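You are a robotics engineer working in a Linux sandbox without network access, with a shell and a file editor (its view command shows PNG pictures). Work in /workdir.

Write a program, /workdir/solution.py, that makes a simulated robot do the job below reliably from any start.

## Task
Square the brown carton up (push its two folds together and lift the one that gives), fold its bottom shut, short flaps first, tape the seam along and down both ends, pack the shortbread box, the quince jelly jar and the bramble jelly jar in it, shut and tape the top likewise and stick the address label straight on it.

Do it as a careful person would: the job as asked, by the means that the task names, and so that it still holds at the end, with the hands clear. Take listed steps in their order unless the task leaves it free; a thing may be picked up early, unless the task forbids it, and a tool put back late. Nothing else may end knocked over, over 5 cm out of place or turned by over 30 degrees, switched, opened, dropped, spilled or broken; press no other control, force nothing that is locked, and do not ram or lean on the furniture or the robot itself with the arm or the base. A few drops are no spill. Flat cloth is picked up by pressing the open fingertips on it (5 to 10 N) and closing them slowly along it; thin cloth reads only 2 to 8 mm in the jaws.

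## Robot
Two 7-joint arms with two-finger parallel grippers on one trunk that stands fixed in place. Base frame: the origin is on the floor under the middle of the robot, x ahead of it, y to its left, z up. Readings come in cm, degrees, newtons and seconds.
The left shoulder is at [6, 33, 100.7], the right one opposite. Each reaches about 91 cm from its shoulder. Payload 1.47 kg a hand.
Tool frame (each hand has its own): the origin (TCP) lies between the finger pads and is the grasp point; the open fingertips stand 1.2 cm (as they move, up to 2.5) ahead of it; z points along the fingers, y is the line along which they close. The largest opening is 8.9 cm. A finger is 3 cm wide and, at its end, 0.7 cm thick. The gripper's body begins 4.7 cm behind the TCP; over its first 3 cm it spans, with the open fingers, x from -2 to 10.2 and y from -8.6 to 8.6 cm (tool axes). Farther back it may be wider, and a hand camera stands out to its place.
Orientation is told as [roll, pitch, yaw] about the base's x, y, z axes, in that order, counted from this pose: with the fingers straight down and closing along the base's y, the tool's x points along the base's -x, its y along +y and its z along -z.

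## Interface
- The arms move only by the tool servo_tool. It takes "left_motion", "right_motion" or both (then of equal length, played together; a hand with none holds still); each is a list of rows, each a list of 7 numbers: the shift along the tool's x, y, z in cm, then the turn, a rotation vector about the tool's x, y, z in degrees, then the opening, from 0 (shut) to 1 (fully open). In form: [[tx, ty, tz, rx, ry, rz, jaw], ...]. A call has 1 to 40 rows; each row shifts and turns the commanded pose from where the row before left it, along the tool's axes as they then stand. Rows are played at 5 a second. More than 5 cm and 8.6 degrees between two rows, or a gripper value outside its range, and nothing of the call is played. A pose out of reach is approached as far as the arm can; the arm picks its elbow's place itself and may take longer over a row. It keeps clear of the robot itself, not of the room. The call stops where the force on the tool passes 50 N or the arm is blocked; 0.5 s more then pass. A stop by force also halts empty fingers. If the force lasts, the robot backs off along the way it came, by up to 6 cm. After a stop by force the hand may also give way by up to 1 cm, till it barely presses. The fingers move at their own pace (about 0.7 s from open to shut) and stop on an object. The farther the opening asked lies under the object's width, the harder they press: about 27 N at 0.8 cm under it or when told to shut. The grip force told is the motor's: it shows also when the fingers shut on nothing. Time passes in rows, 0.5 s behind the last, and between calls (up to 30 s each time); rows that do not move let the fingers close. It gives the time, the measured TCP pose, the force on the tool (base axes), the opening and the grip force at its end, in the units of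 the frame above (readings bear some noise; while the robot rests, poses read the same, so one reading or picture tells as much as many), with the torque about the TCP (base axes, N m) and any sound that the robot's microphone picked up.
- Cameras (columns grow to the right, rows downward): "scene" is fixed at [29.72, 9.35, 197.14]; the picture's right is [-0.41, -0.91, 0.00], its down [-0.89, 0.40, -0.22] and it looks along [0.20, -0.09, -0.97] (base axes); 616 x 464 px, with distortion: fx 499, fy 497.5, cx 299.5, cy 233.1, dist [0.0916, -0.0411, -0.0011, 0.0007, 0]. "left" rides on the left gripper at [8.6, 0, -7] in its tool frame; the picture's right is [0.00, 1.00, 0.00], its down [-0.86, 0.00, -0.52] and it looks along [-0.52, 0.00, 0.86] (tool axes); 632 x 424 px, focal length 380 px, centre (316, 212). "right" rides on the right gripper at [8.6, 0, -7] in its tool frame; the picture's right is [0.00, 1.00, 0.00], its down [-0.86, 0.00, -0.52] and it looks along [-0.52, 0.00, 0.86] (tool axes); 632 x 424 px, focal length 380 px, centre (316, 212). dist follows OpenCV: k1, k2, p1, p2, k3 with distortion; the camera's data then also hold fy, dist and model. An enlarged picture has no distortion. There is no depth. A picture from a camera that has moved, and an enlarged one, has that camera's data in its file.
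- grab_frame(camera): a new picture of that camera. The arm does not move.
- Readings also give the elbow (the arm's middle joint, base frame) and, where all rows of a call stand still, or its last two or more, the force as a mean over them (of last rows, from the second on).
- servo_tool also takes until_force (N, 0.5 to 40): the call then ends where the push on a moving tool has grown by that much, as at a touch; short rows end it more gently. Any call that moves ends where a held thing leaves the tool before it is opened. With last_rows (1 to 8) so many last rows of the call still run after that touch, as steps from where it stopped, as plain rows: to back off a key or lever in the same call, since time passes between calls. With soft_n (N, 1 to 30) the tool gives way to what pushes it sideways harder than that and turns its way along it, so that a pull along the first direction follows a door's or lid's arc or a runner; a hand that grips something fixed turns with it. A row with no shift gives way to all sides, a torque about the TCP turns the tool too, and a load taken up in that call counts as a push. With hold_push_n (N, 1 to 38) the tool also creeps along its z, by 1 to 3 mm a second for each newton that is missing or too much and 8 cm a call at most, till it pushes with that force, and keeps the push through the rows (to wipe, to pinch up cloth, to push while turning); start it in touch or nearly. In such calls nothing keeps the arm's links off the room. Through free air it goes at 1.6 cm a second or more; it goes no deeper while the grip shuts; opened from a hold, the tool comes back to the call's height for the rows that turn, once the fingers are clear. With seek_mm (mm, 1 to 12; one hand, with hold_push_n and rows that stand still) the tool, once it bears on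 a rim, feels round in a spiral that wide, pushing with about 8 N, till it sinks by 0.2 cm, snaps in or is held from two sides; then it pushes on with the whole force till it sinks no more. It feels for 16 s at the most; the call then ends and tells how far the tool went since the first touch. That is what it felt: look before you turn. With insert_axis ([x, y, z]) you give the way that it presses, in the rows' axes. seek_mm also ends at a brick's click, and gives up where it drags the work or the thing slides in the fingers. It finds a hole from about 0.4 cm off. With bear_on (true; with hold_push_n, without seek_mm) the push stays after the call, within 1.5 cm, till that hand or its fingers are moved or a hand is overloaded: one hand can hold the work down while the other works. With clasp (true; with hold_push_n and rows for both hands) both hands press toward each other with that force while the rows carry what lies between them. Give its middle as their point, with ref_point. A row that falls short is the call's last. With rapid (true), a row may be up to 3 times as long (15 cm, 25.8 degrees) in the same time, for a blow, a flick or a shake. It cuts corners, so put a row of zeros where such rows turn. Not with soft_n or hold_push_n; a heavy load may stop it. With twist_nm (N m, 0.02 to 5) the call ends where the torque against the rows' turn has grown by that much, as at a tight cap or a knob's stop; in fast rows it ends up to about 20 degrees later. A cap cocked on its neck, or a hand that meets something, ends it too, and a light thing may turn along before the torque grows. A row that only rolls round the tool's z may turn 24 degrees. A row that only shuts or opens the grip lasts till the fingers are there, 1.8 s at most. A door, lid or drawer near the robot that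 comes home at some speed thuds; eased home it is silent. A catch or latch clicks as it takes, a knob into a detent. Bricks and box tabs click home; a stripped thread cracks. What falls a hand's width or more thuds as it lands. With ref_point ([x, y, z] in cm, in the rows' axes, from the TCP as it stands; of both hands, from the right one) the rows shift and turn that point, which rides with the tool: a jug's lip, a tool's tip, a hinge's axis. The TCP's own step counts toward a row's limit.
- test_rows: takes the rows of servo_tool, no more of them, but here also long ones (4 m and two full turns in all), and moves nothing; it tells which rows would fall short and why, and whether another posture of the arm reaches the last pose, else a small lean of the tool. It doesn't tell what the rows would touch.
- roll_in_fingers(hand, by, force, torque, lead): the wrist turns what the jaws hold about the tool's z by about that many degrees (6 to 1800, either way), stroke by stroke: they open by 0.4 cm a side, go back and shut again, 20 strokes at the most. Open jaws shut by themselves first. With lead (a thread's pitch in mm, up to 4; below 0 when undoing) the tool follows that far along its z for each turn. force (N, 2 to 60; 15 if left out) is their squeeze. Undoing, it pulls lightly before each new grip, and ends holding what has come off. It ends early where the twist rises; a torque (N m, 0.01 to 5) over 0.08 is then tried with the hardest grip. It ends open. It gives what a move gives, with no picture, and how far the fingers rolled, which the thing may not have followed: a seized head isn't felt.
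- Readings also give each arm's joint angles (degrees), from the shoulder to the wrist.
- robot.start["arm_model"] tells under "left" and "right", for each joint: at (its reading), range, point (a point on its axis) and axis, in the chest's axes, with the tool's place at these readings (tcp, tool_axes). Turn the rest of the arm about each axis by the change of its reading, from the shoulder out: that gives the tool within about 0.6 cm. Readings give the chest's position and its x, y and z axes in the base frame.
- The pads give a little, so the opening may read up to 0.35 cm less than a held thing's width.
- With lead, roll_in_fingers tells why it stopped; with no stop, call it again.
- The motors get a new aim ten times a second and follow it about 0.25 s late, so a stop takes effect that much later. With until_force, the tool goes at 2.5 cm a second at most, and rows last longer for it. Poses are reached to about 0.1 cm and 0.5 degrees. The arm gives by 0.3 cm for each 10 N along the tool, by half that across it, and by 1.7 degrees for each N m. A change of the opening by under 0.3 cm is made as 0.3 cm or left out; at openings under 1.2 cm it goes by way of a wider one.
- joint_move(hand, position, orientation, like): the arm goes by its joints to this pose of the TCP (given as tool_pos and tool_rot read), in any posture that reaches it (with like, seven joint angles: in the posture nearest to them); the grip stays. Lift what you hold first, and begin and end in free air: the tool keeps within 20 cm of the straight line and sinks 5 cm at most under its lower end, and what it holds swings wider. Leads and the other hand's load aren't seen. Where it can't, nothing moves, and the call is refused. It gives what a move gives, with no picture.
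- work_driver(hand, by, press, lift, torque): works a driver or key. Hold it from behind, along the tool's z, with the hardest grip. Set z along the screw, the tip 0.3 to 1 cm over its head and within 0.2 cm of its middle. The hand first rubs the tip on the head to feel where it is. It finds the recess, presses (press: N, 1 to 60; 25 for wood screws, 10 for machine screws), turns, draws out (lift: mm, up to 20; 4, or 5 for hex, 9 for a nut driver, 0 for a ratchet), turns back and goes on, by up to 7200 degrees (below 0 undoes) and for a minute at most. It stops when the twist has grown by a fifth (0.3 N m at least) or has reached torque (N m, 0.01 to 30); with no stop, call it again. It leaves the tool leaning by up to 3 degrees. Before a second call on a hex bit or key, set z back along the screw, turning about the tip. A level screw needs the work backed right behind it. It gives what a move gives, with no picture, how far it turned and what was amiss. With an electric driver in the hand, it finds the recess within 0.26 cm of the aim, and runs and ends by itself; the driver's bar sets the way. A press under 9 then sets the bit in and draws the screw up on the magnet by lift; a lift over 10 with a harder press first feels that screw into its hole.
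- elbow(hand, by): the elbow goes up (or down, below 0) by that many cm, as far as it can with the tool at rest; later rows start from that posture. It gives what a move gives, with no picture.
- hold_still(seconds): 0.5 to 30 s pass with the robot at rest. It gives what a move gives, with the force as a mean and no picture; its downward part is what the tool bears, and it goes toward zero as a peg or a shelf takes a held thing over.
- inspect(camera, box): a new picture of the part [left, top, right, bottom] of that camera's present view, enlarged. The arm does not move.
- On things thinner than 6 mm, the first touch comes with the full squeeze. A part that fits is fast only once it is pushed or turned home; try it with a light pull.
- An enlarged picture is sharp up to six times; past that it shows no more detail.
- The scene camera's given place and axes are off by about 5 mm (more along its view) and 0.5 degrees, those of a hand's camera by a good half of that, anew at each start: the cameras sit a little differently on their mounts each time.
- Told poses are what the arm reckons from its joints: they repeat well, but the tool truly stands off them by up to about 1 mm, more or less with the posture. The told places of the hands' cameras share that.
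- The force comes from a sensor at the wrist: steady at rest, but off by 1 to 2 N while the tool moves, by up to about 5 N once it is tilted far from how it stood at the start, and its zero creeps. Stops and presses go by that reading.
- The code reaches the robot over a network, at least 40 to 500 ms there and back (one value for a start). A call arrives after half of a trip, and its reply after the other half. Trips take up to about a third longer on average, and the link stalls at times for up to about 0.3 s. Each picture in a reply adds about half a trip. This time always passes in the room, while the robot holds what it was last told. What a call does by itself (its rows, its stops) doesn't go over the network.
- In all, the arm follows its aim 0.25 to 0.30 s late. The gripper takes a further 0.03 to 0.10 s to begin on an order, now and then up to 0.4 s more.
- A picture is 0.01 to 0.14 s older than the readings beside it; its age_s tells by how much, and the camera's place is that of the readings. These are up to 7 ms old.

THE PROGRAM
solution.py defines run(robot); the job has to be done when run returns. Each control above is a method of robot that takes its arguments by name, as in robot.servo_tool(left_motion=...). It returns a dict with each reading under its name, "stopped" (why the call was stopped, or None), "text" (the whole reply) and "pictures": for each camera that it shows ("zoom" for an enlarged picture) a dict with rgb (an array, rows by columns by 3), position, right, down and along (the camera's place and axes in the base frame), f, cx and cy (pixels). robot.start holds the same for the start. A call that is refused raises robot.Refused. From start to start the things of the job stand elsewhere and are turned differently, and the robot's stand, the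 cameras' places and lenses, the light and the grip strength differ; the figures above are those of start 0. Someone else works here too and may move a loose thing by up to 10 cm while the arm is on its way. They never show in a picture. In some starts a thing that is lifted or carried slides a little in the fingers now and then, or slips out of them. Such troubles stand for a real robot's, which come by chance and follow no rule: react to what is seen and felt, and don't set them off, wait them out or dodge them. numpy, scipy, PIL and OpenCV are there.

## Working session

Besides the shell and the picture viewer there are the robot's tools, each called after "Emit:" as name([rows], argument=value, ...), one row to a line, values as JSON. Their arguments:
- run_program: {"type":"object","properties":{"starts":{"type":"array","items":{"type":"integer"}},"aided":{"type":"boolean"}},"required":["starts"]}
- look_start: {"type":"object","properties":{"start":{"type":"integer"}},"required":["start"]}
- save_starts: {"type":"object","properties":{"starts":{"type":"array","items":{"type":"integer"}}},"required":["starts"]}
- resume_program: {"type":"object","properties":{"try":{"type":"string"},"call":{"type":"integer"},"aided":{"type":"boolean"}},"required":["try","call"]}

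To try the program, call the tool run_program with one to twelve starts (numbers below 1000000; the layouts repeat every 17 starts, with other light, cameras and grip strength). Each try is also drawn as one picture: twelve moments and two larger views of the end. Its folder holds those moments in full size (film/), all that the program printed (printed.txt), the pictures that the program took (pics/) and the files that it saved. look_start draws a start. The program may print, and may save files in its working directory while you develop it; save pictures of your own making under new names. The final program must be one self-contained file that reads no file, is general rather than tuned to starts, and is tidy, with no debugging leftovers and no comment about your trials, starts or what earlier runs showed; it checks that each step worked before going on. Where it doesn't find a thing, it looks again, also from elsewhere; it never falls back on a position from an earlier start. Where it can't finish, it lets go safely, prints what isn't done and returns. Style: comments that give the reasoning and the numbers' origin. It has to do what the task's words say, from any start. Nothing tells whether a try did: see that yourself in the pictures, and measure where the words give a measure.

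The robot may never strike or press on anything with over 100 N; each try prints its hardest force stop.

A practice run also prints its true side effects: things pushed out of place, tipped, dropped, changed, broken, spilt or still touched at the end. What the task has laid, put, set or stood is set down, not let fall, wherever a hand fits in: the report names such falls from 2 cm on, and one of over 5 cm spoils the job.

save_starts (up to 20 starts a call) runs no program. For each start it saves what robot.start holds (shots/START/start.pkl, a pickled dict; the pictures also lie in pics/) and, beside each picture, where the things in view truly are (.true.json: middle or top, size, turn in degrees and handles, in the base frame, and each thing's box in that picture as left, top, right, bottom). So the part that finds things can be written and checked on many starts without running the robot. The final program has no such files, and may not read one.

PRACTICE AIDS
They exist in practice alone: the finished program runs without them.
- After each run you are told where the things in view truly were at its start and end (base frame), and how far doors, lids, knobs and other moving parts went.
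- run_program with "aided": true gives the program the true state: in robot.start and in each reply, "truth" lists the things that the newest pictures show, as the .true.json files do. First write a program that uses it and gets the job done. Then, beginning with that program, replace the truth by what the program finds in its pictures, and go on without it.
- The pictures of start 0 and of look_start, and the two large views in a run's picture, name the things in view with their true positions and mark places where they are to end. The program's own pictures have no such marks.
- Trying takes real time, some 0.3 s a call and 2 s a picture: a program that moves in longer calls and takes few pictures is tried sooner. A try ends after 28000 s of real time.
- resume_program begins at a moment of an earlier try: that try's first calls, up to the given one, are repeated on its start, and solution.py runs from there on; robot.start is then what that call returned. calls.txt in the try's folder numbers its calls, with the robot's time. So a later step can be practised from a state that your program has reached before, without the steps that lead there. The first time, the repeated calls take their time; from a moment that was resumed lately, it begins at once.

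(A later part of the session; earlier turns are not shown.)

```bash
cd /workdir; cat src/p2_move.py
```

```text
# ---------------------------------------------------------------- moving

Pose = namedtuple("Pose", "at axes jaw", defaults=(None,))  # of the TCP; jaw None: as it is
STROKE = 8.88  # the jaws' full opening
HALF_FINGER = 1.5
MOST_ROWS = 40  # in one call
CAMERA_AT = vec(8.6, 0, -7)  # in the tool's frame, with the picture's right, down and depth
CAMERA_AXES = np.array([[0, 1, 0], [-0.856, 0, -0.517], [-0.517, 0, 0.856]])
READY = {"left": vec(55, 31, 106), "right": vec(55, -31, 106)}  # 10 cm above the tallest carton
EASY_JOINTS = (0, 10, 0, 100, 0, 70, 0)  # elbow up and every joint far from its ends
# From the arm's model: upper arm and forearm (65) less a margin, and the wrist's middle,
# which lies behind the TCP and beside the tool's axis.
ARM, WRIST, WRIST_OFFSET = 63.0, 24.7, 7.6


class Setback(Exception):
    """A move went otherwise than meant; the step may be tried afresh."""


class Dropped(Setback):
    """The held thing has left the fingers."""


def tips_at(point, axes, jaw):
    """The pose that has the middle between the fingertips at point.

    The fingers swing on links of 5.5 cm, so they reach farther the more they close.
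    """
    ahead = math.sqrt(5.5 ** 2 - (jaw * STROKE / 2 - 0.9) ** 2) - 2.98
    return Pose(point - axes[:, 2] * ahead, axes, jaw)


def camera_at(eye, target, up=X):
    """The pose, with open fingers, from which the hand's camera looks from eye at target."""
    along = unit(target - eye)
    right = unit(np.cross(along, up))
    axes = np.column_stack([right, np.cross(along, right), along]) @ CAMERA_AXES
    axes = Rotation.from_matrix(axes).as_matrix()
    return Pose(eye - axes @ CAMERA_AT, axes, 1)


def shifted(pose, shift, jaw=None):
    return Pose(pose.at + shift, pose.axes, pose.jaw if jaw is None else jaw)


def beyond_reach(hand, pose):
    """By how much the wrist's middle would lie too far from the shoulder."""
    x, y, z = pose.axes.T @ (pose.at - SHOULDER[hand])
    return max(0, math.hypot(math.hypot(x, y) - WRIST_OFFSET, z - WRIST) - ARM)


def within_reach(hand, pose):
    """The pose, drawn in toward the shoulder as far as the arm needs."""
    inward = -heading(bearing(pose.at - pose.axes[:, 2] * WRIST - SHOULDER[hand]))
    for _ in range(3):
        pose = shifted(pose, inward * beyond_reach(hand, pose))
    return pose


def leant(hand, pose):
    """The pose, with the wrist tipped toward the shoulder as far as the arm needs, and that angle."""
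    axis = np.cross(pose.at - SHOULDER[hand], UP)
    for angle in range(46):
        tipped = pose._replace(axes=turn(axis, angle) @ pose.axes)
        if not beyond_reach(hand, tipped):
            break
    return tipped, angle


class Arms:
    """Moves the hands through poses in the base frame and keeps track of where they are told to be.

    That is not where they are: the arms give like springs, and a push is made by aiming
    into the thing.
    """

    def __init__(self, robot):
        self.robot = robot
        self.last = robot.start
        self.aim = {hand: Pose(None, None, 1) for hand in HANDS}
        self.carrying = None  # the hand that holds a thing; no move changes its grip
        self.heard = []  # tape rips as it pays out, and snaps when it is cut
        self.settle()

    def measured(self, hand):
        return Pose(vec(*self.last[hand + "_tool_pos"]), rpy(*self.last[hand + "_tool_rot"]), self.aim[hand].jaw)

    def force(self, hand):
        return vec(*self.last[hand + "_ft_force"])

    def width(self, hand):
        return self.last[hand + "_grip_width"]

    def settle(self, hands=HANDS):
        """Takes the measured pose for the aim, as the robot does after a stop."""
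        for hand in hands:
            self.aim[hand] = self.measured(hand)

    def note(self, reply):
        """Takes in a move's reply, and returns why it was stopped, if it was."""
        self.last = reply
        self.heard += re.findall(r"rip|snap", " ".join(re.findall(r"heard: (.*)", reply["text"])))
        hand, stop = self.carrying, reply["stopped"]
        if hand and re.search(rf"\({hand} hand\): the held thing left|^(?!.*hand\)).*held thing left", stop or ""):
            self.carrying = None
            self.settle()
            raise Dropped(f"the {hand} hand lost what it held")
        return stop

    def interpolate(self, paths, step, swing):
        """One pose a row for each hand; the hands pass their n-th waypoints together."""
        trails = {hand: [self.aim[hand]] for hand in paths}
        for k in range(max(map(len, paths.values()))):
            legs = {}
            for hand, path in paths.items():
                here, there = trails[hand][-1], path[min(k, len(path) - 1)]
                legs[hand] = (here, there.at - here.at, Rotation.from_matrix(here.axes.T @ there.axes).as_rotvec(),
                              here.jaw if there.jaw is None or hand == self.carrying else there.jaw)
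            count = max(1, *(math.ceil(max(np.linalg.norm(shift) / step, np.degrees(np.linalg.norm(spin)) / swing))
                             for _, shift, spin, _ in legs.values()))
            for hand, (here, shift, spin, jaw) in legs.items():
                trails[hand] += [Pose(here.at + shift * s, here.axes @ cv2.Rodrigues(spin * s)[0], jaw)
                                 for s in np.arange(1, count + 1) / count]
        return {hand: trail[1:] for hand, trail in trails.items()}

    def rows(self, hand, trail):
        rows = []
        for here, there in zip([self.aim[hand]] + trail, trail):
            spin = Rotation.from_matrix(here.axes.T @ there.axes).as_rotvec(degrees=True)
            rows.append([float(v) for v in (*here.axes.T @ (there.at - here.at), *spin, min(1, max(0, there.jaw)))])
        return rows

    def move(self, step=4.0, swing=8.0, touch=None, **paths):
        """Plays lists of poses (left=, right=), at most step cm and swing degrees a row.

        The defaults lie a little under the robot's limits for a row. With touch, the move ends
        where the push has grown by that much, and returns whether it did.
        """
        trails, shortfalls = self.interpolate(paths, step, swing), 0
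        while trails:
            motions = {hand + "_motion": self.rows(hand, trail[:MOST_ROWS]) for hand, trail in trails.items()}
            before = dict(self.aim)
            stop = self.note(self.robot.servo_tool(**motions, **({"until_force": touch} if touch else {})))
            text = self.last["text"]
            row = re.search(r"(?:stopped in|as far as the arm can:) row (\d+)", text)
            done = min(int(row[1]) if row else MOST_ROWS, *map(len, trails.values()))
            self.aim.update({hand: trail[done - 1] for hand, trail in trails.items()})
            short = re.findall(r"(left|right) hand out of reach", text)
            self.settle(HANDS if stop else short)
            shortfalls += bool(short)
            if "as was asked" in text:
                return True
            if stop and "left the tool" not in text:
                raise Setback(f"the arm was stopped: {stop}")
            if "leant on" in text or shortfalls > 2:
                raise Setback("the arm met something or fell short")
            rest = {hand: trail[done:] for hand, trail in trails.items() if trail[done:]}
            if stop:
                # Card that only passed between the fingers counts as held too. Go on, and
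                # give a resting hand back the push that the stop took from it.
                rest = {hand: trails[hand][done - 1:] if hand in trails else [before[hand]] for hand in HANDS}
            trails = rest and self.interpolate(rest, step * 1.05, swing * 1.05)
        return False

    def go(self, hand, *poses, **options):
        return self.move(**{hand: poses}, **options)

    def shift(self, hand, shift, **options):
        return self.go(hand, shifted(self.aim[hand], shift), **options)

    def approach(self, **options):
        """A move through what should be free air. 10 N is twice the sensor's error on the move."""
        if self.move(touch=10, **options):
            raise Setback("something was in the way")

    def grip(self, hand, jaw):
        """Rows that stand still give the fingers time."""
        self.go(hand, *[self.aim[hand]._replace(jaw=jaw)] * 2)

    def press(self, hand, normal, force, zero, stiffness=15, limit=2.5):
        """Creeps against a face until it pushes back with that force; at most limit cm.

        zero is the sensor's reading in free air. stiffness (N/cm) is that of arm and face together.
        """
        gone = 0
        for _ in range(14):
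            missing = force - (self.force(hand) - zero) @ normal
            if abs(missing) < max(1, 0.12 * force):
                break
            creep = float(np.clip(missing / stiffness, -0.5, 0.5))
            gone += creep
            if gone > limit:
                raise Setback("what was to be pressed gave way")
            self.shift(hand, -normal * creep)
        return gone

    def travel(self, hand, pose, like=EASY_JOINTS):
        """A long way through free air. It goes by the joints, which rows would wind up to their ends."""
        pose = within_reach(hand, pose)
        goal = dict(hand=hand, position=pose.at.tolist(), like=[float(q) for q in like],
                    orientation=Rotation.from_matrix(pose.axes @ FINGERS_DOWN).as_euler("xyz", degrees=True).tolist())
        # From a stretched or twisted posture there may be no way. Rows then bring the hand high
        # in front of its shoulder, where it has room to swing, and next lower its fingers.
        here = self.aim[hand]
        roomy = here._replace(at=READY[hand] + UP * 6)
        lowered = roomy._replace(axes=cv2.Rodrigues(np.cross(UP, here.axes[:, 2]))[0] @ here.axes)
        for detour in (roomy, lowered, None):
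            try:
                stop = self.note(self.robot.joint_move(**goal))
                break
            except self.robot.Refused as refusal:
                if detour is None:
                    raise Setback(f"the {hand} arm finds no way: {refusal}") from None
                self.go(hand, within_reach(hand, detour))
        self.settle(HANDS if stop else [hand])
        if stop:
            raise Setback(f"the arm was stopped: {stop}")
        if pose.jaw not in (None, self.aim[hand].jaw):
            self.grip(hand, pose.jaw)

    def raise_elbow(self, hand):
        with contextlib.suppress(self.robot.Refused):  # it is as high as it goes
            self.settle(HANDS if self.note(self.robot.elbow(hand=hand, by=8)) else [hand])

    def ready(self, hand):
        if np.linalg.norm(self.aim[hand].at - READY[hand]) > 1:
            self.travel(hand, Pose(READY[hand], rpy(0, 0, 180)))
```

```bash
cd /workdir; sed -n 290,690p src/p3_job.py
```

```text
        spare = room - good.radius - 2  # 2 cm from edges and 3 from other goods leave room for the fingers
        length = np.maximum(np.hypot(x - start[0], y - start[1]), 0.1)
        crossed = np.zeros(x.shape, bool)
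        for other, found in self.goods.items():
            if other is not good:
                dx, dy = found.at[:2] - start[:2]
                touching = good.radius + other.radius
                spare = np.minimum(spare, np.hypot(x - found.at[0], y - found.at[1]) - touching - 3)
                share = np.clip(((x - start[0]) * dx + (y - start[1]) * dy) / length ** 2, 0, 1)
                crossed |= np.hypot((x - start[0]) * share - dx, (y - start[1]) * share - dy) < touching + 1.5
        usable = (spare > -2) & (reach < UPRIGHT_REACH - 1) & (x < farthest) & ~self.in_the_way(x, y, good.radius + 0.7)
        if not usable.any():
            raise Failed(f"there is no room to put the {good.name} aside")
        cost = length + 10 * crossed + 200 * np.maximum(0, -spare)  # a tight spot only if there is no other
        best = np.unravel_index(np.argmin(np.where(usable, cost, np.inf)), x.shape)
        return vec(x[best], y[best], self.table), 8 if crossed[best] else 2

    def mark_free(self, good):
        """The place that a good leaves counts as bare, as far as the table's front edge."""
        at = self.goods[good].at
        self.free |= (np.hypot(PLAN_X[:, None] - at[0], PLAN_Y[None] - at[1]) < good.radius + 3) & (
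            PLAN_X[:, None] > PLAN_X[self.free.sum(1) > 40][0])

    def make_room(self):
        """Puts aside the goods that are in the way or far off, the leftmost first."""
        for good in sorted(self.goods, key=lambda g: -self.goods[g].at[1]):
            self.achieve(lambda: not self.needs_parking(good), lambda: self.park(good), tries=4)

    def park(self, good):
        """Moves the good to a clear spot, and looks how it has come to stand there."""
        self.make_graspable(good)
        start = self.pick(good)
        self.mark_free(good)
        spot, lift = self.parking_spot(good)
        end = start._replace(at=vec(*spot[:2], start.at[2]))
        self.arms.go("left", within_reach("left", shifted(start, UP * lift)), shifted(end, UP * lift), step=2)
        self.set_down(good, end)
        self.goods[good] = self.goods[good]._replace(at=spot)
        self.make_graspable(good)
        self.arms.go("left", within_reach("left", shifted(self.arms.aim["left"], UP * 8)))

    # ------------------------------------------------------------ handling the goods

    def grasp_pose(self, good):
        """The left hand's pose on the good, and its axes once the good hangs square in the jaws."""
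        found = self.goods[good]
        outward = bearing(found.at - SHOULDER["left"])
        if good.shape.period:
            yaw = outward + wrap(found.yaw - outward, 180)
        else:
            def clear(yaw):  # the open fingers stand 3.5 to 4.7 cm from the jar's axis
                fingers = [found.at + heading(yaw + 90) * side for side in (-4.1, 4.1)]
                others = [other.at for other in self.goods.values() if other is not found]
                return min([4.5] + [flat_distance(finger, other) for finger in fingers for other in others])
            yaw = max((outward + d for d in (0, 25, -25, 50, -50, 75)), key=clear)
        extra = self.extra_lean(good, found.at)
        axes = turn(np.cross(heading(outward), UP), extra) @ rpy(0, good.lean, 180 + yaw)
        at = vec(*found.at[:2], self.table + good.height + 0.6)  # high, to keep the hand above the flaps
        return Pose(at, axes, (good.width + 2.6) / STROKE), rpy(0, good.lean + extra * cosd(yaw - outward), 180 + yaw)

    def see_good(self, good, views, guess, radius):
        """Whether the good shows there; if so, its place is noted."""
        found = find(views, good.shape, self.table, guess, radius=radius)
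        if found.match > GOOD_MATCH:
            self.fallen.discard(good)
        elif good.shape.period == 0:
            found = find(views, fallen_lid(good.shape.colour), self.table, guess, radius=radius)
            if found.match < 0.5:  # the jar may hide a part of it
                return False
            self.fallen.add(good)
        else:
            return False
        self.goods[good] = found
        return True

    def search_good(self, good, views=()):
        for views in self.overviews(good.name, "left", views):
            if self.see_good(good, views, vec(WORK_X + 10, 35), 45):
                return

    def go_over(self, grasp):
        """Brings the open left hand 9 cm behind that pose, by a high way if it has far to go."""
        above, here = within_reach("left", shifted(grasp, -grasp.axes[:, 2] * 9, 1)), self.arms.aim["left"]
        if flat_distance(here.at, above.at) > 5 or np.trace(here.axes.T @ above.axes) < 2:  # turned by 60
            self.arms.go("left", within_reach("left", shifted(here, UP * max(0, self.table + 24 - here.at[2]))))
            self.arms.travel("left", above._replace(at=vec(*above.at[:2], self.table + 26)))
        self.arms.go("left", above)
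        return above

    def hover(self, good):
        """Finds the good from close over it, until it stays where it was seen."""
        for _ in range(4):
            before = self.goods[good]
            above = self.go_over(self.grasp_pose(good)[0])
            for aside in (0, 12, -12):  # glare on its top moves with the camera
                if aside:
                    eye = above.at + above.axes @ (CAMERA_AT + Y * aside) + UP * 10
                    way = shifted(above, UP * 12), camera_at(eye, before.at, above.axes[:, 0])
                    self.arms.go("left", *[within_reach("left", pose) for pose in way])
                if self.see_good(good, [self.picture("left")], before.at, 14):
                    break
            else:
                self.search_good(good)
            if flat_distance(self.goods[good].at, before.at) < 2:
                return
        raise Setback(f"the {good.name} does not stay in its place")

    def make_graspable(self, good):
        """Finds the good anew, and sets right what a fall or another hand has done to it."""
        for _ in range(3):
            self.hover(good)
            found = self.goods[good]
            crosswise = abs(sind(found.yaw - bearing(found.at - SHOULDER["left"]))) if good.shape.period else 0
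            if good in self.fallen:
                self.stand_up(good)
            elif self.extra_lean(good, found.at) * crosswise > 13:  # the far finger would pass over it
                self.draw_near(good)
            else:
                return
        raise Setback(f"the {good.name} cannot be taken as it lies")

    def draw_near(self, good):
        """Slides the box into upright reach under the spread fingertips, clear of the other goods."""
        arms, found = self.arms, self.goods[good]
        outward = bearing(found.at - SHOULDER["left"])
        beyond = flat_distance(found.at, SHOULDER["left"]) - UPRIGHT_REACH
        end = max((found.at - heading(outward + d) * beyond for d in (0, 20, -20)), key=lambda at: min(
            [10] + [flat_distance(at, other.at) for other in self.goods.values() if other is not found]))
        axes = rpy(0, self.extra_lean(good, found.at) + 3, 180 + outward)
        top = tips_at(found.at + UP * good.height + axes[:, 0] * HALF_FINGER, axes, 0.3)
        self.go_over(shifted(top, UP * 2))
        arms.approach(left=[shifted(top, UP)], step=1)
        arms.press("left", UP, 7, arms.force("left"))
        arms.shift("left", end - found.at, step=1)
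        arms.shift("left", UP * 6)
        self.goods[good] = found._replace(at=end)

    def stand_up(self, good):
        """Takes a fallen jar by its body and stands it on a clear spot near the table's front edge.

        The hand leans over the lid by 15 degrees at first, and the other way by 66 at last, where it
        nearly touches the table. The jar rights itself from what is left of the quarter turn.
        """
        arms, lid = self.arms, self.goods[good].at
        view, = self.look(left=camera_at(lid + vec(-1, 0, 32), lid))
        if not self.see_good(good, [view], lid, 14) or good not in self.fallen:
            return
        lid, axis = self.goods[good].at, heading(self.goods[good].yaw)
        sides = lid + UP * good.radius + np.multiply.outer(np.outer((1, -1), np.linspace(1.5, 5, 15)), axis)
        bare = view.sample(view.masks["table"], view.project(sides)).sum(1)
        axis *= 1 if bare[0] > bare[1] else -1  # from the base to the lid, beyond which the table shows
        held = 3.2  # the fingers take it that far from its base
        axes = frame(-UP * cosd(15) - axis * sind(15), axis)
        grasp, _ = leant("left", Pose(lid - axis * (5.5 - held) + UP * 3.3, axes, 0.9))
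        self.mark_free(good)
        spot, _ = self.parking_spot(good, WORK_X - 2)
        yaw = 180 + bearing(spot - SHOULDER["left"])
        end = Pose(spot + UP * (held + 0.5), rpy(0, 66, yaw))
        self.take(good, grasp, 2 * good.radius, grasp)
        arms.go("left", within_reach("left", shifted(grasp, UP * 20)))
        arms.travel("left", Pose(end.at + UP * 22, rpy(0, 0, yaw)))
        arms.go("left", shifted(end, UP * 12), shifted(end, UP * 2), step=2)
        arms.go("left", shifted(end, -UP), step=0.3, touch=3)
        arms.carrying = None
        arms.grip("left", 0.9)
        arms.shift("left", UP * 20, step=2)
        self.goods[good] = self.goods[good]._replace(at=spot)

    def take(self, good, grasp, width, rest):
        """Grips the good at grasp. Should it have to go back, the hand sets it down at rest."""
        arms = self.arms
        self.go_over(grasp)
        arms.go("left", within_reach("left", shifted(grasp, -grasp.axes[:, 2] * 7)))
        arms.approach(left=[grasp], step=1)
        arms.grip("left", (width - 1.6) / STROKE)  # far enough under its width for the full squeeze
        if abs(arms.width("left") - width) > 0.9:  # a box on its side is 0.5 narrower
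            arms.grip("left", 1)
            raise Setback(f"the fingers missed the {good.name}")

        def put_back():
            way = [shifted(pose, UP * max(0, self.table + 26 - pose.at[2])) for pose in (arms.aim["left"], rest)]
            arms.go("left", *[within_reach("left", pose) for pose in (*way, shifted(rest, UP * 2))], step=3)
            self.set_down(good, rest)
        arms.carrying, self.put_back = "left", put_back

    def pick(self, good):
        """Grips the good. Returns the hand's pose there, turned so that the good hangs upright."""
        grasp, axes = self.grasp_pose(good)
        start = Pose(grasp.at, axes)
        self.take(good, grasp, good.width, start)
        return start

    def set_down(self, good, pose, rise=9):
        """Lowers the good until it stands, lets go and lifts the hand."""
        self.arms.go("left", shifted(pose, -UP * 0.8), step=0.3, touch=3)
        self.arms.carrying = None
        self.arms.grip("left", (good.width + 1) / STROKE)
        self.arms.go("left", within_reach("left", shifted(self.arms.aim["left"], UP * rise)), step=2)

    def slot(self, good):
        along, across = carton_axes(self.carton.yaw)
        return self.carton.at + along * good.slot[0] + across * good.slot[1] + UP * 2 * BOARD

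    def is_packed(self, good):
        """Whether the good's colour shows in the carton's mouth, on a patch of 3 square cm at least."""
        view, = self.look(left=camera_at(self.carton.at + vec(-4, 2, 44), self.carton.at))
        mouth = block((0, 0, 2 * SHUT_END), (LENGTH, WIDTH, 0)) @ turn(UP, self.carton.yaw).T + self.carton.at
        pixels = np.sum(silhouette(view.size, [view.project(mouth)]) & view.masks[good.shape.colour])
        return pixels * (40 / view.focal) ** 2 > 3

    def pack(self, good):
        """Lowers the good into its slot.

        The hand is nearly as wide as the carton is long, so the slots lie near the middle. Its
        camera stays outside the nearest long flap, and its lean keeps its body inside that flap.
        """
        arms = self.arms
        self.see_carton(standing(SHUT_END))
        if good not in self.goods:
            self.search_good(good)
        self.make_graspable(good)
        if self.extra_lean(good, self.goods[good].at) > 1:
            self.park(good)
        start = self.pick(good)
        first, last = bearing(start.axes[:, 0]) + 180, self.carton.yaw + 90 + good.slot[2]
        end = Pose(self.slot(good) + UP * (start.at[2] - self.table), rpy(0, good.lean, last))
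        clear = UP * (SHUT_END + OPEN_END + 2)  # over the standing flaps
        inward = (self.carton.at - self.slot(good)) * vec(0.5, 0.5, 0)
        between = Pose((start.at + end.at) / 2 + clear, rpy(0, good.lean, (first + last) / 2))
        way = shifted(start, UP * 3), shifted(start, clear), between, shifted(end, clear + inward)
        arms.go("left", *[within_reach("left", pose) for pose in way], step=3, swing=7)
        along, across = carton_axes(self.carton.yaw)
        for outward, aside in ((0, 0), (0.6, 0.4), (0.6, -0.4)):  # should it land on another good
            target = shifted(end, along * math.copysign(outward, good.slot[0]) + across * aside)
            arms.go("left", shifted(target, UP * 11 + inward), shifted(target, UP * 8), shifted(target, UP * 1.2),
                    step=1, touch=5)
            if arms.aim["left"].at[2] < target.at[2] + 2:
                self.set_down(good, target, rise=20)
                del self.goods[good]
                return
            arms.shift("left", UP * 4, step=2)
        arms.go("left", shifted(end, clear + inward), between, step=3)
        raise Setback(f"the {good.name} does not go into its place")

    # ------------------------------------------------------------ squaring the carton

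    def flat_is_placed(self):
        self.see_carton(FLAT)
        goal = vec(WORK_X, self.work_y(FLAT_GAP))
        return flat_distance(self.carton.at, goal) < 1.5 and abs(self.carton.yaw - CROSSWISE) < 7

    def place_flat(self):
        """Slides the flat carton, under the fingertips of both hands, to where they reach its folds."""
        arms, yaw = self.arms, self.carton.yaw
        start = self.carton.at + heading(yaw) * WIDTH / 2
        end = vec(WORK_X, self.work_y(FLAT_GAP) - WIDTH / 2, self.table)

        def touch(hand, share, up, lean):
            side = -10 if hand == "left" else 10
            point = start + (end - start) * share + heading(yaw + (CROSSWISE - yaw) * share) * side
            outward = heading(bearing(start - SHOULDER[hand]))
            axes = frame(outward * sind(lean) - UP * cosd(lean), outward)
            return tips_at(point + UP * (2 * BOARD + up) + axes[:, 0] * HALF_FINGER, axes, 0)
        # The hands lean toward their shoulders as far as their reach needs.
        leans = {hand: min(range(25, 51, 5), key=lambda lean: sum(
            beyond_reach(hand, touch(hand, share, 0, lean)) for share in (0, 1))) for hand in HANDS}

        def station(share, up):
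            return {hand: within_reach(hand, touch(hand, share, up, leans[hand])) for hand in HANDS}
        arms.move(**together([station(0, 18), station(0, 9)]))
        arms.approach(**together([station(0, 1)]), step=1)
        depth = {hand: arms.press(hand, UP, 8, arms.force(hand)) - 1 for hand in HANDS}
        way = together([station(share, 0) for share in np.linspace(0, 1, 5)])
        arms.move(**{hand: [shifted(pose, -UP * depth[hand]) for pose in way[hand]] for hand in HANDS}, step=2)
        arms.move(**together([station(1, 16)]))

    def calibrate(self):
        """Sees the flat carton from three sides with each camera, and corrects the cameras' mounts."""
        middle = self.carton.at + heading(self.carton.yaw) * WIDTH / 2
        views = list(self.views)
        for back, aside, height, spin in ((9, 22, 42, 75), (12, 14, 40, -25)):
            views += self.look(**{
                hand: camera_at(middle + vec(-back, aside * side, height), middle + vec(-1, 4 * side, 0),
                                heading(-spin * side)) for hand, side in zip(HANDS, (1, -1))})
        found = fit(views, FLAT, self.table, vec(*self.carton.at[:2], self.carton.yaw), list(self.mounts.values()))
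        if found.match < GOOD_MATCH:  # the carton has been moved meanwhile
            for mount in self.mounts.values():
                mount[:] = 0
            raise Setback("the pictures of the flat carton do not agree")
        self.carton = found

    def square(self):
        """Pushes the two folds together and lifts the right one, which gives.

        The left fingertips brace the left fold. The creases spring back by 45 degrees, so the
        right hand leans the carton on, past square, as far as the creases go.
        """
        arms, origin = self.arms, self.carton.at
        along, across = carton_axes(self.carton.yaw)
        give = 0.103  # cm that each arm yields sideways to one newton, at this reach
        first, left_fold = self.carton.form[0], -LENGTH / 2
        slide = 10 if first < 10 else 0  # it is let slide to the right, to keep the left hand off the goods

        def brace(s, tilt=6, z=0.0):
            axes = frame(along * sind(tilt) - UP * cosd(tilt), -along)
            corner = origin + along * s + UP * (z + 2 * HALF_FINGER * sind(tilt) - 0.05)
            return tips_at(corner + axes[:, 0] * HALF_FINGER, axes, 0.5)

        def lifter(s, z, tilt=13, gap=6):
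            """The right hand with the pad of its outer finger at s and z."""
            axes = frame(-along * sind(tilt) - UP * cosd(tilt), across)
            pad = origin + along * s + UP * z
            return tips_at(pad - (along * cosd(tilt) - UP * sind(tilt)) * gap / 2, axes, gap / STROKE)

        def astride(skew, slid, push, down, tilt, gap=3.5):
            """The right hand astride the lifted fold: one fingertip on each wall."""
            r = WIDTH - gap * sind(tilt) / sind(skew) * min(1, (skew - 16) / 45)
            return lifter(slid + LENGTH / 2 + r * cosd(skew) + BOARD * sind(skew) - push,
                          2 * BOARD + r * sind(skew) - down, tilt, gap)

        def station(skew, slack=0.0, up=0.0):
            """Both hands at that skew. The push that it takes falls as the walls rise."""
            force, slid, tilt, gap = (np.interp(skew, (25, 35, 45, 65, 85), column) for column in (
                (17, 12, 10, 8, 6), vec(0, 0.1, 0.3, 0.7, 1) * slide, (14, 18, 22, 28, 30), (6, 5.5, 5, 4, 3.5)))
            push = -slack or force * give
            lean = max(6, skew - 64)  # the brace leans away from the rising wall
            rise = 2 * HALF_FINGER * sind(lean) * cosd(skew) / sind(skew) if skew > 60 else 0
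            return {"left": brace(slid + left_fold + push + rise - 0.3 * sind(skew), lean, up),
                    "right": astride(skew, slid, push, -up, tilt, gap)}

        def flat_station(angle, push, up=0.0):
            return {"left": brace(left_fold + push, z=up),
                    "right": lifter(LENGTH / 2 + WIDTH * cosd(angle) - push, 2 * BOARD + WIDTH * sind(angle) + up)}

        if first < 10:
            arms.move(**together([flat_station(0, -1, up) for up in (16, 9)]))
            arms.approach(**together([flat_station(0, -1, 1.2)]), step=1)
            arms.move(**together([flat_station(0, -1, 0.05)]), step=0.6)
            push = 26 * give  # the pad has to carry the fold by friction alone at first
            arms.move(**together([flat_station(0, push)]), step=0.6)
            arms.move(**together([flat_station(angle, push) for angle in (8, 16)]), step=0.5)
        else:  # an earlier attempt has left it half open
            arms.move(**together([station(first, 2, up) for up in (18, 9)]))
            arms.approach(**together([station(first, 2, 1.2)]), step=1)
            arms.move(**together([station(first, 1.5, 0.05)]), step=0.6)
        # The jaws lag behind the arms, so each stretch is a call of its own.
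        for stretch in ((25, 35, 45, 55, 65), (75, 85, 92)):
            if stretch[-1] > first:
                arms.move(**together([station(skew) for skew in stretch if skew > first]), step=1.2)
        # From here the right hand alone holds the carton, by pressing it onto the table.
        arms.go("right", astride(92, slide, 0.6, 1.3, 30), step=0.6)
        arms.go("left", brace(slide - 11.8, 28), brace(slide - 14, 28, 3), brace(slide - 17, 10, 20), step=2)
        arms.go("left", Pose(vec(45, origin[1] + 24, self.table + 28), rpy(0, 0, 180)))

        def past_square(skew, push, down):
            return astride(skew, slide, push, down, min(30, 90 - skew / 2))
        for last in (107, 122, 137):  # the creases end at 135
            arms.go("right", *[past_square(skew, 0.5, np.interp(skew, (92, 115, 148), (1.3, 0.7, 0.4)))
                               for skew in (last - 10, last - 5, last)], step=1)
        arms.go("right", *[past_square(skew, 0, 0) for skew in (128, 117, 105, 92)],
                astride(88, slide, -2, -4, 30), astride(88, slide, -4, -12, 20), step=1.5)
        self.carton = self.carton._replace(at=origin + along * slide)

    # ------------------------------------------------------------ turning and moving the carton

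    def tumble(self, goal, ahead, below):
        """Clasps the short walls and turns the carton's near side up.

        ahead and below are how far it reaches from the walls' middle, away from the robot and down.
        """
        arms, yaw = self.arms, self.carton.yaw
        along, across = carton_axes(yaw)
        # The hands pitch through the quarter turn from as flat as they can lie; the offset from the
        # walls' middle keeps them clear of the table. Each aims squeeze cm into its wall.
        offset, toe, pitch, squeeze = 1.5, 45, 65, 0.9
        start = self.carton.at + UP * (below + offset) - across * offset
        if below == SIDE:  # on its side it may still lean
            start += along * (below + offset) * cosd(self.carton.form[0])
        end = vec(*goal, self.table + ahead + offset - 0.1)
        arms.move(**together([clasp(start + UP * 16 - across * 3, yaw, 4, 30, toe),
                              clasp(start + UP * 8, yaw, 3, pitch, toe)]))
        arms.approach(**together([clasp(start, yaw, 2, pitch, toe)]), step=1)
        self.squeeze(clasp(start, yaw, -squeeze, pitch, toe))
        stations = []
        for s in np.linspace(0, 1, 7):  # the lowest corner stays 1.2 cm above the table
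            height = self.table + (below + offset) * cosd(90 * s) + (ahead + offset) * sind(90 * s) + 1.2
            stations.append(clasp(vec(*(start + (end - start) * s)[:2], height), yaw + (CROSSWISE - yaw) * s,
                                  -squeeze, pitch - 90 * s, toe))
        self.carton = self.carton._replace(at=vec(*goal, self.table))
        arms.move(**together(stations + [clasp(end, CROSSWISE, -squeeze, pitch - 90, toe)]), step=1.5)
        arms.move(**together([clasp(end, CROSSWISE, 1, pitch - 90, toe)]), step=0.7)
        arms.move(**together([clasp(end, CROSSWISE, 3, pitch - 90, toe), clasp(end + UP * 16, CROSSWISE, 5, 0, toe)]))

    def squeeze(self, poses):
        """Closes the clasp, and checks that both hands feel the carton between them."""
        arms = self.arms
        before = {hand: arms.force(hand) for hand in HANDS}
        arms.move(**together([poses]), step=0.8)
        apart = unit(poses["left"].at - poses["right"].at)
        felt = [(arms.force(hand) - before[hand]) @ apart * side for hand, side in zip(HANDS, (1, -1))]
        if not 2 < np.mean(felt) < 22:  # the arms' give makes about 8 N of it; 22 is a wall 1.5 cm off
```

```bash
cd /workdir; sed -n 690,1070p src/p3_job.py
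```

```text
        if not 2 < np.mean(felt) < 22:  # the arms' give makes about 8 N of it; 22 is a wall 1.5 cm off
            arms.move(**{hand: [shifted(poses[hand], apart * side * 4)] for hand, side in zip(HANDS, (1, -1))}, step=1)
            raise Setback("the hands did not get hold of the carton")

    def turn_over(self, before, after, ahead, below):
        """A quarter turn, from one stance to the other."""
        def goal():
            return WORK_X + 1, self.work_y(CLASP_GAP)  # it settles a little toward the robot
        self.achieve(lambda: self.see_carton(before, after) == 1, lambda: self.tumble(goal(), ahead, below))

    def bring(self, stances, place=None, yaw=CROSSWISE):
        """Has the carton, which is in one of these upright stances, stand at that place and yaw."""
        goal = vec(WORK_X, self.work_y(CLASP_GAP), self.table) if place is None else place

        def there():
            self.see_carton(*stances)
            return flat_distance(self.carton.at, goal) < 2.5 and abs(self.carton.yaw - yaw) < 5
        self.achieve(there, lambda: self.carry(goal, yaw, stances[0].level + 0.8))

    def carry(self, goal, yaw, height):
        """Clasps the carton at that height and moves it to that place and yaw.

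        If it has been knocked so far round that an end is out of reach, it is taken by its long
        walls instead, brought to the place and turned back a little. Its ends are then in reach.
        """
        arms, start, end, squeeze = self.arms, self.carton.at + UP * height, goal + UP * height, 0.7

        def plan(first, last, wall):
            """By how much the hands would fall short, with 2 cm to spare, and their poses on the way."""
            def pose(hand, lean, share, gap):
                middle = start + (end - start) * share
                return clasp(middle, first + (last - first) * share, gap + wall - END, *lean)[hand]

            def shortfall(hand, lean):
                return sum(beyond_reach(hand, shifted(pose(hand, lean, share, 3), X * 2)) for share in (0, 1))
            leans = {hand: min(CLASP_LEANS[hand], key=lambda lean: shortfall(hand, lean)) for hand in HANDS}

            def station(share, up, gap):
                return {hand: within_reach(hand, shifted(pose(hand, lean, share, gap), UP * up))
                        for hand, lean in leans.items()}
            return sum(shortfall(*choice) for choice in leans.items()), station
        short, station = plan(self.carton.yaw, yaw, END)
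        way_round = math.copysign(1, CROSSWISE - self.carton.yaw)
        other = plan(self.carton.yaw + 90 * way_round, self.carton.yaw + 105 * way_round, SIDE)
        if other[0] + 4 < short:  # 4 is less than the gap and the spare that were reckoned with
            station = other[1]
        arms.move(**together([station(0, 18, 4), station(0, 10, 3)]))
        arms.approach(**together([station(0, 3, 2.5), station(0, 0, 1.5)]), step=1)
        self.squeeze(station(0, 0, -squeeze))
        self.carton = self.carton._replace(at=goal)
        arms.move(**together([station(share, 1, -squeeze) for share in np.linspace(0, 1, 6)]
                             + [station(1, -0.1, -squeeze)]), step=1.5)
        arms.move(**together([station(1, 0, 1)]), step=0.7)
        arms.move(**together([station(1, 0, 2.5), station(1, 18, 4)]))

    # ------------------------------------------------------------ folding the flaps

    def at_mouth(self, foot):
        """Gives points by their place outward from the middle, across and up from the short flaps' creases."""
        along, across = carton_axes(self.carton.yaw)
        middle = self.carton.at + UP * (foot + SHORT_WALL / 2)
        outward = {"left": -along, "right": along}
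        return outward, across, lambda hand, out, x, z: middle + outward[hand] * out + across * x + UP * z

    def fold_short_flaps(self, foot):
        """Pushes both short flaps in, past level, which takes most of the spring out of their creases."""
        outward, across, point = self.at_mouth(foot)

        def poke(angle, r, up=0.0):
            """Both hands' shut fingertips on the flaps at that angle, r from the creases."""
            off = BOARD + 0.65 * abs(cosd(angle + 20))  # the board, and half the fingertips
            s, z = LENGTH / 2 - r * sind(angle) + off * cosd(angle), r * cosd(angle) + off * sind(angle) + up
            return {hand: tips_at(point(hand, s, 0, z), frame(-UP * cosd(20) - out * sind(20), across), 0)
                    for hand, out in outward.items()}
        self.arms.move(**together([poke(-30, 6, 12), poke(-30, 6, 6)]))
        self.arms.approach(**together([poke(-25, 6)]), step=1)
        # The fingertips slide toward the creases, so that their friction holds the carton down.
        arc = (-5, 5.5), (15, 4.9), (30, 4.5), (45, 4.2), (60, 4.0), (80, 3.9), (100, 3.9), (110, 3.9)
        self.arms.move(**together([poke(angle, r) for angle, r in arc]), step=0.8)
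        self.arms.move(**together([poke(110, 3.9, 6), poke(-20, 6, 6), poke(-30, 6, 12)]), step=1.5)

    def fold_long_flaps(self, foot):
        """Folds the far and then the near long flap over the short ones.

        A long flap jams on a short one that has sprung up. So each hand comes in from its end
        with the jaws spread, holds its short flap down with one finger, and closes the other
        finger over the long flap. The two hands' sideways pushes cancel.
        """
        arms = self.arms
        outward, across, point = self.at_mouth(foot)

        def span(hand, near, far, down):
            """The hand with the lower inner corners of its fingertips at near and far."""
            under = np.cross(unit(far - near), outward[hand])
            under *= -np.sign(under[2])
            axes = frame(under * cosd(66) - outward[hand] * sind(66), under)  # flatter, the camera meets the wall
            jaw = min(1, np.linalg.norm(far - near) / STROKE)
            return tips_at((near + far) / 2 - axes[:, 0] * HALF_FINGER - UP * down, axes, jaw)

        def on_flap(angle, r):
            """Across and up, for a point outside the far flap, r from its crease."""
            return (WIDTH / 2 - r * sind(angle) + BOARD * cosd(angle), 0.4 + r * cosd(angle) + BOARD * sind(angle))

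        def spread(hand, out, z, down=0.0, roll=8):
            near = point(hand, out, -1.1, z)
            return span(hand, near, near + (across * cosd(roll) + UP * sind(roll)) * STROKE, down)

        def far_flap(hand, angle, r, z=-0.4, down=1.5):
            return span(hand, point(hand, 8.5, -1.1, z), point(hand, 8.5, *on_flap(angle, r)), down)

        def near_flap(hand, angle, r, down=2.0, out=8, room=0):
            x, z = on_flap(angle, r)
            return span(hand, point(hand, out, -x - room, z), point(hand, out, 1.3 - room, 0.85), down)

        def both(pose, *stations):
            return {hand: [pose(hand, *station) for station in stations] for hand in HANDS}

        arms.move(**both(spread, (17, 12), (16, 6)))
        arms.approach(**both(spread, (15, 2.6), (8.5, 2.6)), step=1)
        arms.move(**both(spread, (8.5, -0.4, 1.5, 12)), step=0.8)
        # The jaws lag behind the arms, so each stretch is a call of its own.
        for stretch in ([(-15, 2.3), (0, 2.5), (15, 3.0), (30, 3.4)], [(45, 3.6), (60, 3.5)],
                        [(75, 3.4), (88, 3.4)], [(90, 3.4, 1.6, 1)]):
            arms.move(**both(far_flap, *stretch), step=0.5, swing=3)
        for hand in HANDS:  # one hand at a time changes its hold; the other keeps the far flap down
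            here = arms.aim[hand]
            arms.go(hand, shifted(here, UP * 2.5), shifted(here, UP * 2.5 + outward[hand] * 6))
            arms.go(hand, *[near_flap(hand, -25, 2.4, -1, 14, 1.5)] * 3)
            arms.go(hand, near_flap(hand, -25, 2.4, -1, 8, 1.5), step=2)
            arms.go(hand, near_flap(hand, -25, 2.4, -0.5), near_flap(hand, -22, 2.4), step=0.5)
        for stretch in ([(0, 3.2), (15, 3.9), (30, 4.3)], [(45, 4.3), (60, 4.0)], [(75, 3.6), (90, 3.3)]):
            arms.move(**both(near_flap, *stretch), step=0.5, swing=3)
        way_out = (3, 0), (5, 1), (7, 7), (16, 9)  # up first, so that the flaps rise freely
        arms.move(**{hand: [shifted(arms.aim[hand], UP * z + outward[hand] * s) for z, s in way_out]
                     for hand in HANDS}, step=1.5)

    def flaps_in(self, foot):
        """Whether the near, right, far and left flap are folded in, by the outline that agrees best."""
        self.see_carton(*flap_stances(foot))
        seen, shape = self.carton, standing(foot)

        def match(flap, angle):
            form = seen.form.copy()
            form[flap] = angle
            return agreement(self.views, shape, placed(shape, self.table, *seen.at[:2], seen.yaw, *form))
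        angles = -10, 0, 10, 35, 50, 70, 90  # open, folded and sprung back, or shut
        return [max(angles, key=lambda angle: match(flap, angle)) > 30 for flap in (1, 2, 3, 4)]

    def fold_shut(self, foot):
        """Folds the upper end's flaps in, the short ones first."""
        def in_place(fold):
            self.bring(flap_stances(foot))
            fold(foot)
        self.achieve(lambda: all(self.flaps_in(foot)[1::2]), lambda: in_place(self.fold_short_flaps))
        self.achieve(lambda: all(self.flaps_in(foot)), lambda: in_place(self.fold_long_flaps))

    # ------------------------------------------------------------ the tape gun

    def find_gun(self):
        """Brings the right hand over the gun and finds it from there, until it stays where it was seen."""
        for _ in range(4):
            before = self.gun
            way, joints = gun_way(before, before)
            self.arms.travel("right", shifted(way[0], UP * 20 + way[0].axes[:, 0] * 4, 1), joints)
            found = find([self.picture("right")], GUN, self.table, before.at, before.yaw, 14, 40)
            if found.match > GOOD_MATCH:
                self.gun = found
            else:
                self.search_gun()
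            if self.gun_astray():
                self.fetch_gun()
                raise Setback("the tape gun is out of its lane")
            if self.gun is found and flat_distance(found.at, before.at) < 2 and abs(wrap(found.yaw - before.yaw)) < 10:
                return
        raise Setback("the tape gun does not stay in its place")

    def search_gun(self):
        """Finds the gun however it has fallen, first from afar and then from near, and has it lie flat.

        Its steel plate hides a part of it from most sides, so even a true fit matches poorly.
        """
        def best(views, guess, radius):
            return max((find(views, stance, self.table, guess, radius=radius) for stance in GUN_STANCES),
                       key=lambda found: found.match)
        for views in self.overviews("tape gun", "right"):
            gun = best(views, vec(WORK_X + 8, views[0].eye[1]), 40)
            if gun.match > 0.15:
                views = [self.look(right=camera_at(gun.at + vec(-9, y, 38), gun.at + UP * 5))[0] for y in (-9, 7)]
                gun = best(views, gun.at, 12)
                if gun.match > 0.3:
                    break
        if abs(gun.form[0]) > 45:
            self.lay_gun_flat(gun)
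        else:
            self.gun = gun._replace(at=gun.at - turn(UP, gun.yaw)[:, :2] @ HUB[:2])

    def lane_place(self, yaw):
        """Where a gun at that yaw is brought. It is turned the shorter way, so its handle may end at the back."""
        home = self.gun_home or self.gun
        offset = vec(-2.5, 0, 0) if cosd(yaw - home.yaw) > 0 else vec(13.5, 3.5, 0)  # both are within reach
        return home._replace(at=home.at + offset, yaw=yaw + wrap(home.yaw - yaw, 180))

    def lay_gun_flat(self, gun):
        """Takes a gun that stands on its edge by its roll, and sets it down in its lane, tilted onto its plate.

        It topples from a tilt of 25 degrees on; its pitch then becomes a turn.
        """
        arms, (roll, pitch, height) = self.arms, gun.form
        side, held, tilt = np.sign(roll), UP * (height + 2.5), 38
        place = self.lane_place(gun.yaw + side * pitch)
        yaw = place.yaw - side * pitch
        plate = heading(yaw + side * 90)
        # It topples about this edge, and follows the withdrawing fingers a little.
        edge = place.at + turn(UP, place.yaw)[:, :2] @ HUB[:2] - plate * (height + 2.5)
        grasp, _ = leant("right", Pose(gun.at + held, frame(-UP, -heading(gun.yaw)), 1))  # the camera over the handle
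        tipped = turn(np.cross(UP, plate), tilt)
        end = Pose(edge + tipped @ (held - plate * 2.5), tipped @ turn(UP, yaw - gun.yaw) @ grasp.axes)

        def lay():
            way = [pose._replace(at=vec(*pose.at[:2], grasp.at[2] + 9)) for pose in (arms.aim["right"], end)]
            arms.go("right", *[within_reach("right", pose) for pose in (*way, shifted(end, UP * 3))], step=2, swing=6)
            arms.go("right", shifted(end, -UP * 2), step=0.4, touch=4)
            arms.carrying, self.gun = None, place
            arms.grip("right", 0.8)
            arms.shift("right", -end.axes[:, 2] * 7, step=1)
            arms.go("right", within_reach("right", shifted(arms.aim["right"], UP * 16)))
        arms.travel("right", shifted(grasp, UP * 22))
        arms.go("right", within_reach("right", shifted(grasp, -grasp.axes[:, 2] * 10)))
        arms.go("right", grasp, step=0.7, touch=4)  # as deep as the plate lets the fingers go
        arms.grip("right", 0)
        if abs(arms.width("right") - 5.7) > 0.9:  # the roll with the plate behind it
            arms.grip("right", 1)
            raise Setback("the fingers missed the tape roll")
        arms.carrying, self.put_back = "right", lay
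        lay()

    def gun_astray(self):
        """Whether it has fallen beyond upright reach, or too near the carton or the label for the hand."""
        gun, home = self.gun, self.gun_home
        if not home:
            return False
        ends = gun.at, gun.at + heading(gun.yaw) * GUN_LENGTH
        off_lane = any(abs(y - home.at[1] - 2.5) > (10 if x > 76 else 5.5) for x, y, _ in ends)  # both end at x 74
        return off_lane or beyond_reach("right", gun_way(gun, home)[0][0]) > 1

    def fetch_gun(self):
        """Slides the gun into its lane under two fingertips on its hub, where its weight is."""
        arms, gun = self.arms, self.gun
        start = gun.at + turn(UP, gun.yaw) @ HUB
        view, = self.look(right=camera_at(start + vec(-8, -4, 30), start))
        gun = find([view], GUN, self.table, gun.at, gun.yaw, 8, 30)
        self.gun = self.lane_place(gun.yaw)
        start, end = (place.at + turn(UP, place.yaw) @ HUB for place in (gun, self.gun))
        spin = self.gun.yaw - gun.yaw
        # Friction turns it only while it slides, by about 3 degrees a cm, so it is jogged to and fro.
        spots = [start] + [end + vec(-3, -4, 0), end] * (1 + int(abs(spin) / 25))

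        def station(k, up):
            """The hand leans away from the carton."""
            axes = rpy(0, -10, 180 + bearing(start - self.carton.at) + spin * k / (len(spots) - 1))
            return leant("right", tips_at(spots[k] + UP * up - axes[:, 0] * HALF_FINGER, axes, 0.55))[0]
        arms.travel("right", station(0, 20))
        arms.approach(right=[station(0, 8), station(0, 1)], step=1)
        depth = arms.press("right", UP, 14, arms.force("right")) - 1
        arms.go("right", *[station(k, -depth) for k in range(len(spots))], step=1, swing=4)
        arms.go("right", within_reach("right", shifted(arms.aim["right"], UP * 20)))

    def pick_gun(self):
        """Takes the gun and turns it round. It stays low over the table until the carton is held."""
        arms, expected = self.arms, self.gun
        self.find_gun()
        if not self.gun_home:
            self.gun_home = self.gun
            if self.gun.at[1] > expected.at[1] + 2:
                raise Setback("the tape gun has been moved toward the carton")
        way = gun_way(self.gun, self.gun_home)[0]
        arms.go("right", within_reach("right", shifted(way[0], UP * 7)))
        arms.approach(right=way[:1], step=1)
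        arms.grip("right", 0)
        if abs(arms.width("right") - HANDLE_WIDTH) > 0.7:
            arms.grip("right", 0.6)
            raise Setback("the fingers missed the gun's handle")
        arms.carrying, self.put_back = "right", self.return_gun
        self.handle = self.see_handle()
        arms.go("right", *way[1:-2], step=3)
        self.held_gun()

    def held_gun(self):
        """How the gun sits in the fingers: the tool's axes in the gun's, and the roller's place.

        It is nose heavy and may swivel; the hand can make up for a few degrees of that.
        """
        slope, depth, tail = self.see_handle()
        swivel, sunk = slope - self.handle[0], depth - self.handle[1]
        if not -7.5 < swivel < 3 or abs(sunk) > 0.9:
            raise Setback("the tape gun sits askew in the fingers")
        return turn(Y, swivel if abs(swivel) > 1.5 else 0), ROLLER - X * (TAIL - tail)  # less is within the error

    def see_handle(self):
        """The held handle's slope and depth in the tool's frame, and the place of its tail along x.

        Its width in each row of the picture tells how far away it is there.
        """
        view = self.picture("right")
        _, patches = cv2.connectedComponents(view.masks["red"].astype(np.uint8))
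        widths = (view.masks["red"] & (patches == patches[int(view.centre[1]), int(view.centre[0])])).sum(1)
        rays = CAMERA_AXES[2] + CAMERA_AXES[1] * (np.arange(len(widths))[:, None] - view.centre[1]) / view.focal
        top = min(np.argmax(widths > 30), 200)
        rows = np.arange(top + 70, 300)  # between its rounded tail and the fingers
        x, _, z = (CAMERA_AT + rays[rows] * HANDLE_WIDTH * view.focal / np.maximum(1, widths[rows, None])).T
        slope, depth = np.polyfit(x, z, 1)
        if np.std(z - slope * x) > 0.1:
            raise Setback("the gun's handle is not in the fingers as it should be")
        tail = CAMERA_AT + rays[top] * (1.2 - CAMERA_AT[2]) / rays[top, 2]  # its lower edge is 1.2 ahead of the TCP
        return math.degrees(math.atan(slope)), depth, tail[0] if top else TAIL

    def return_gun(self):
        """Lays the gun down where it was first taken up, from wherever the hand is."""
        arms, here = self.arms, self.arms.aim["right"]
        way = gun_way(self.gun_home, self.gun_home)[0]
        if flat_distance(here.at, way[-1].at) > 15 and here.axes[2, 2] > -0.5:  # it is at the carton
            high = max(here.at[2], self.table + 42)
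            arms.go("right", *[pose._replace(at=vec(*pose.at[:2], high)) for pose in (here, way[-1])], swing=6)
        else:
            way = way[:1 + np.argmax([np.trace(pose.axes.T @ here.axes) + 1e-3 * k for k, pose in enumerate(way)])]
        arms.go("right", *way[:0:-1], step=3)
        arms.go("right", shifted(way[0], -UP * 0.5), step=0.3, touch=5)
        arms.carrying = None
        arms.grip("right", 0.6)
        arms.shift("right", UP * 22)
        arms.ready("right")
        self.gun = self.gun_home

    def run_tape(self, foot):
        """Rolls the tape up the right end, along the seam and down the left end, and cuts it.

        The tape takes where the roller presses with over 4 N. The left hand holds the carton all
        the while: ahead of the roller at first, then behind it.
        """
        arms = self.arms
        top = self.carton.at + UP * (foot + SHUT_END)
        ahead = -heading(self.carton.yaw)
        wall = END + ROLLER_RADIUS
        place = vec(0, 0, 0)  # the roller's aim: along the seam, above the top, and the gun's lean

        def gun_at(s, z, lean):
            barrel, side = ahead * sind(lean) - UP * cosd(lean), np.cross(UP, ahead)
            axes = frame(-side, -barrel)
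            # At the first end the wrist hangs low; skewing the gun lifts it over the label's stand.
            low = self.table + 21 - (top + UP * z - axes @ roller)[2]
            if lean > 0 and low > 0:
                axes = turn(ahead, math.degrees(math.asin(low / WRIST))) @ axes
            return Pose(top + ahead * s + UP * z - axes @ roller, axes @ swivel)

        def roll(*stations, step=0.7, swing=3):
            arms.go("right", *[gun_at(*station) for station in stations], step=step, swing=swing)
            place[:] = stations[-1]

        def bear(normal, force, stiffness):
            """The walls are pressed just enough for the tape; more would push the carton along."""
            gone = arms.press("right", ahead * normal[0] + UP * normal[1], force, zero, stiffness)
            place[:2] -= vec(*normal) * gone

        def get_past(normal, *wider):
            """The roller may catch on the flaps' ends at an edge, and then has to go round it wider."""
            for _ in range(3):
                if (arms.force("right") - zero) @ normal > 3.5:
                    roll(place + wider)

        def hold(pose, force):
            """Presses the carton onto the table, hard enough for friction to bear the roller's push."""
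            arms.go("left", within_reach("left", shifted(pose, UP * 12)), shifted(pose, UP * 5))
            arms.go("left", shifted(pose, UP * 1.5), step=1)
            arms.go("left", shifted(pose, -UP * 0.3), step=0.7)
            arms.press("left", UP, force, left_zero)
            arms.shift("left", (arms.force("left") - left_zero) * vec(0.08, 0.08, 0))  # eases the sideways push
            arms.press("left", UP, force, left_zero)

        # The spread fingertips come down on both long flaps at once.
        axes = frame(-UP * cosd(40) - ahead * sind(40), ahead)
        first_hold = tips_at(top + ahead * 9 - axes[:, 0] * HALF_FINGER, axes, 0.5)
```

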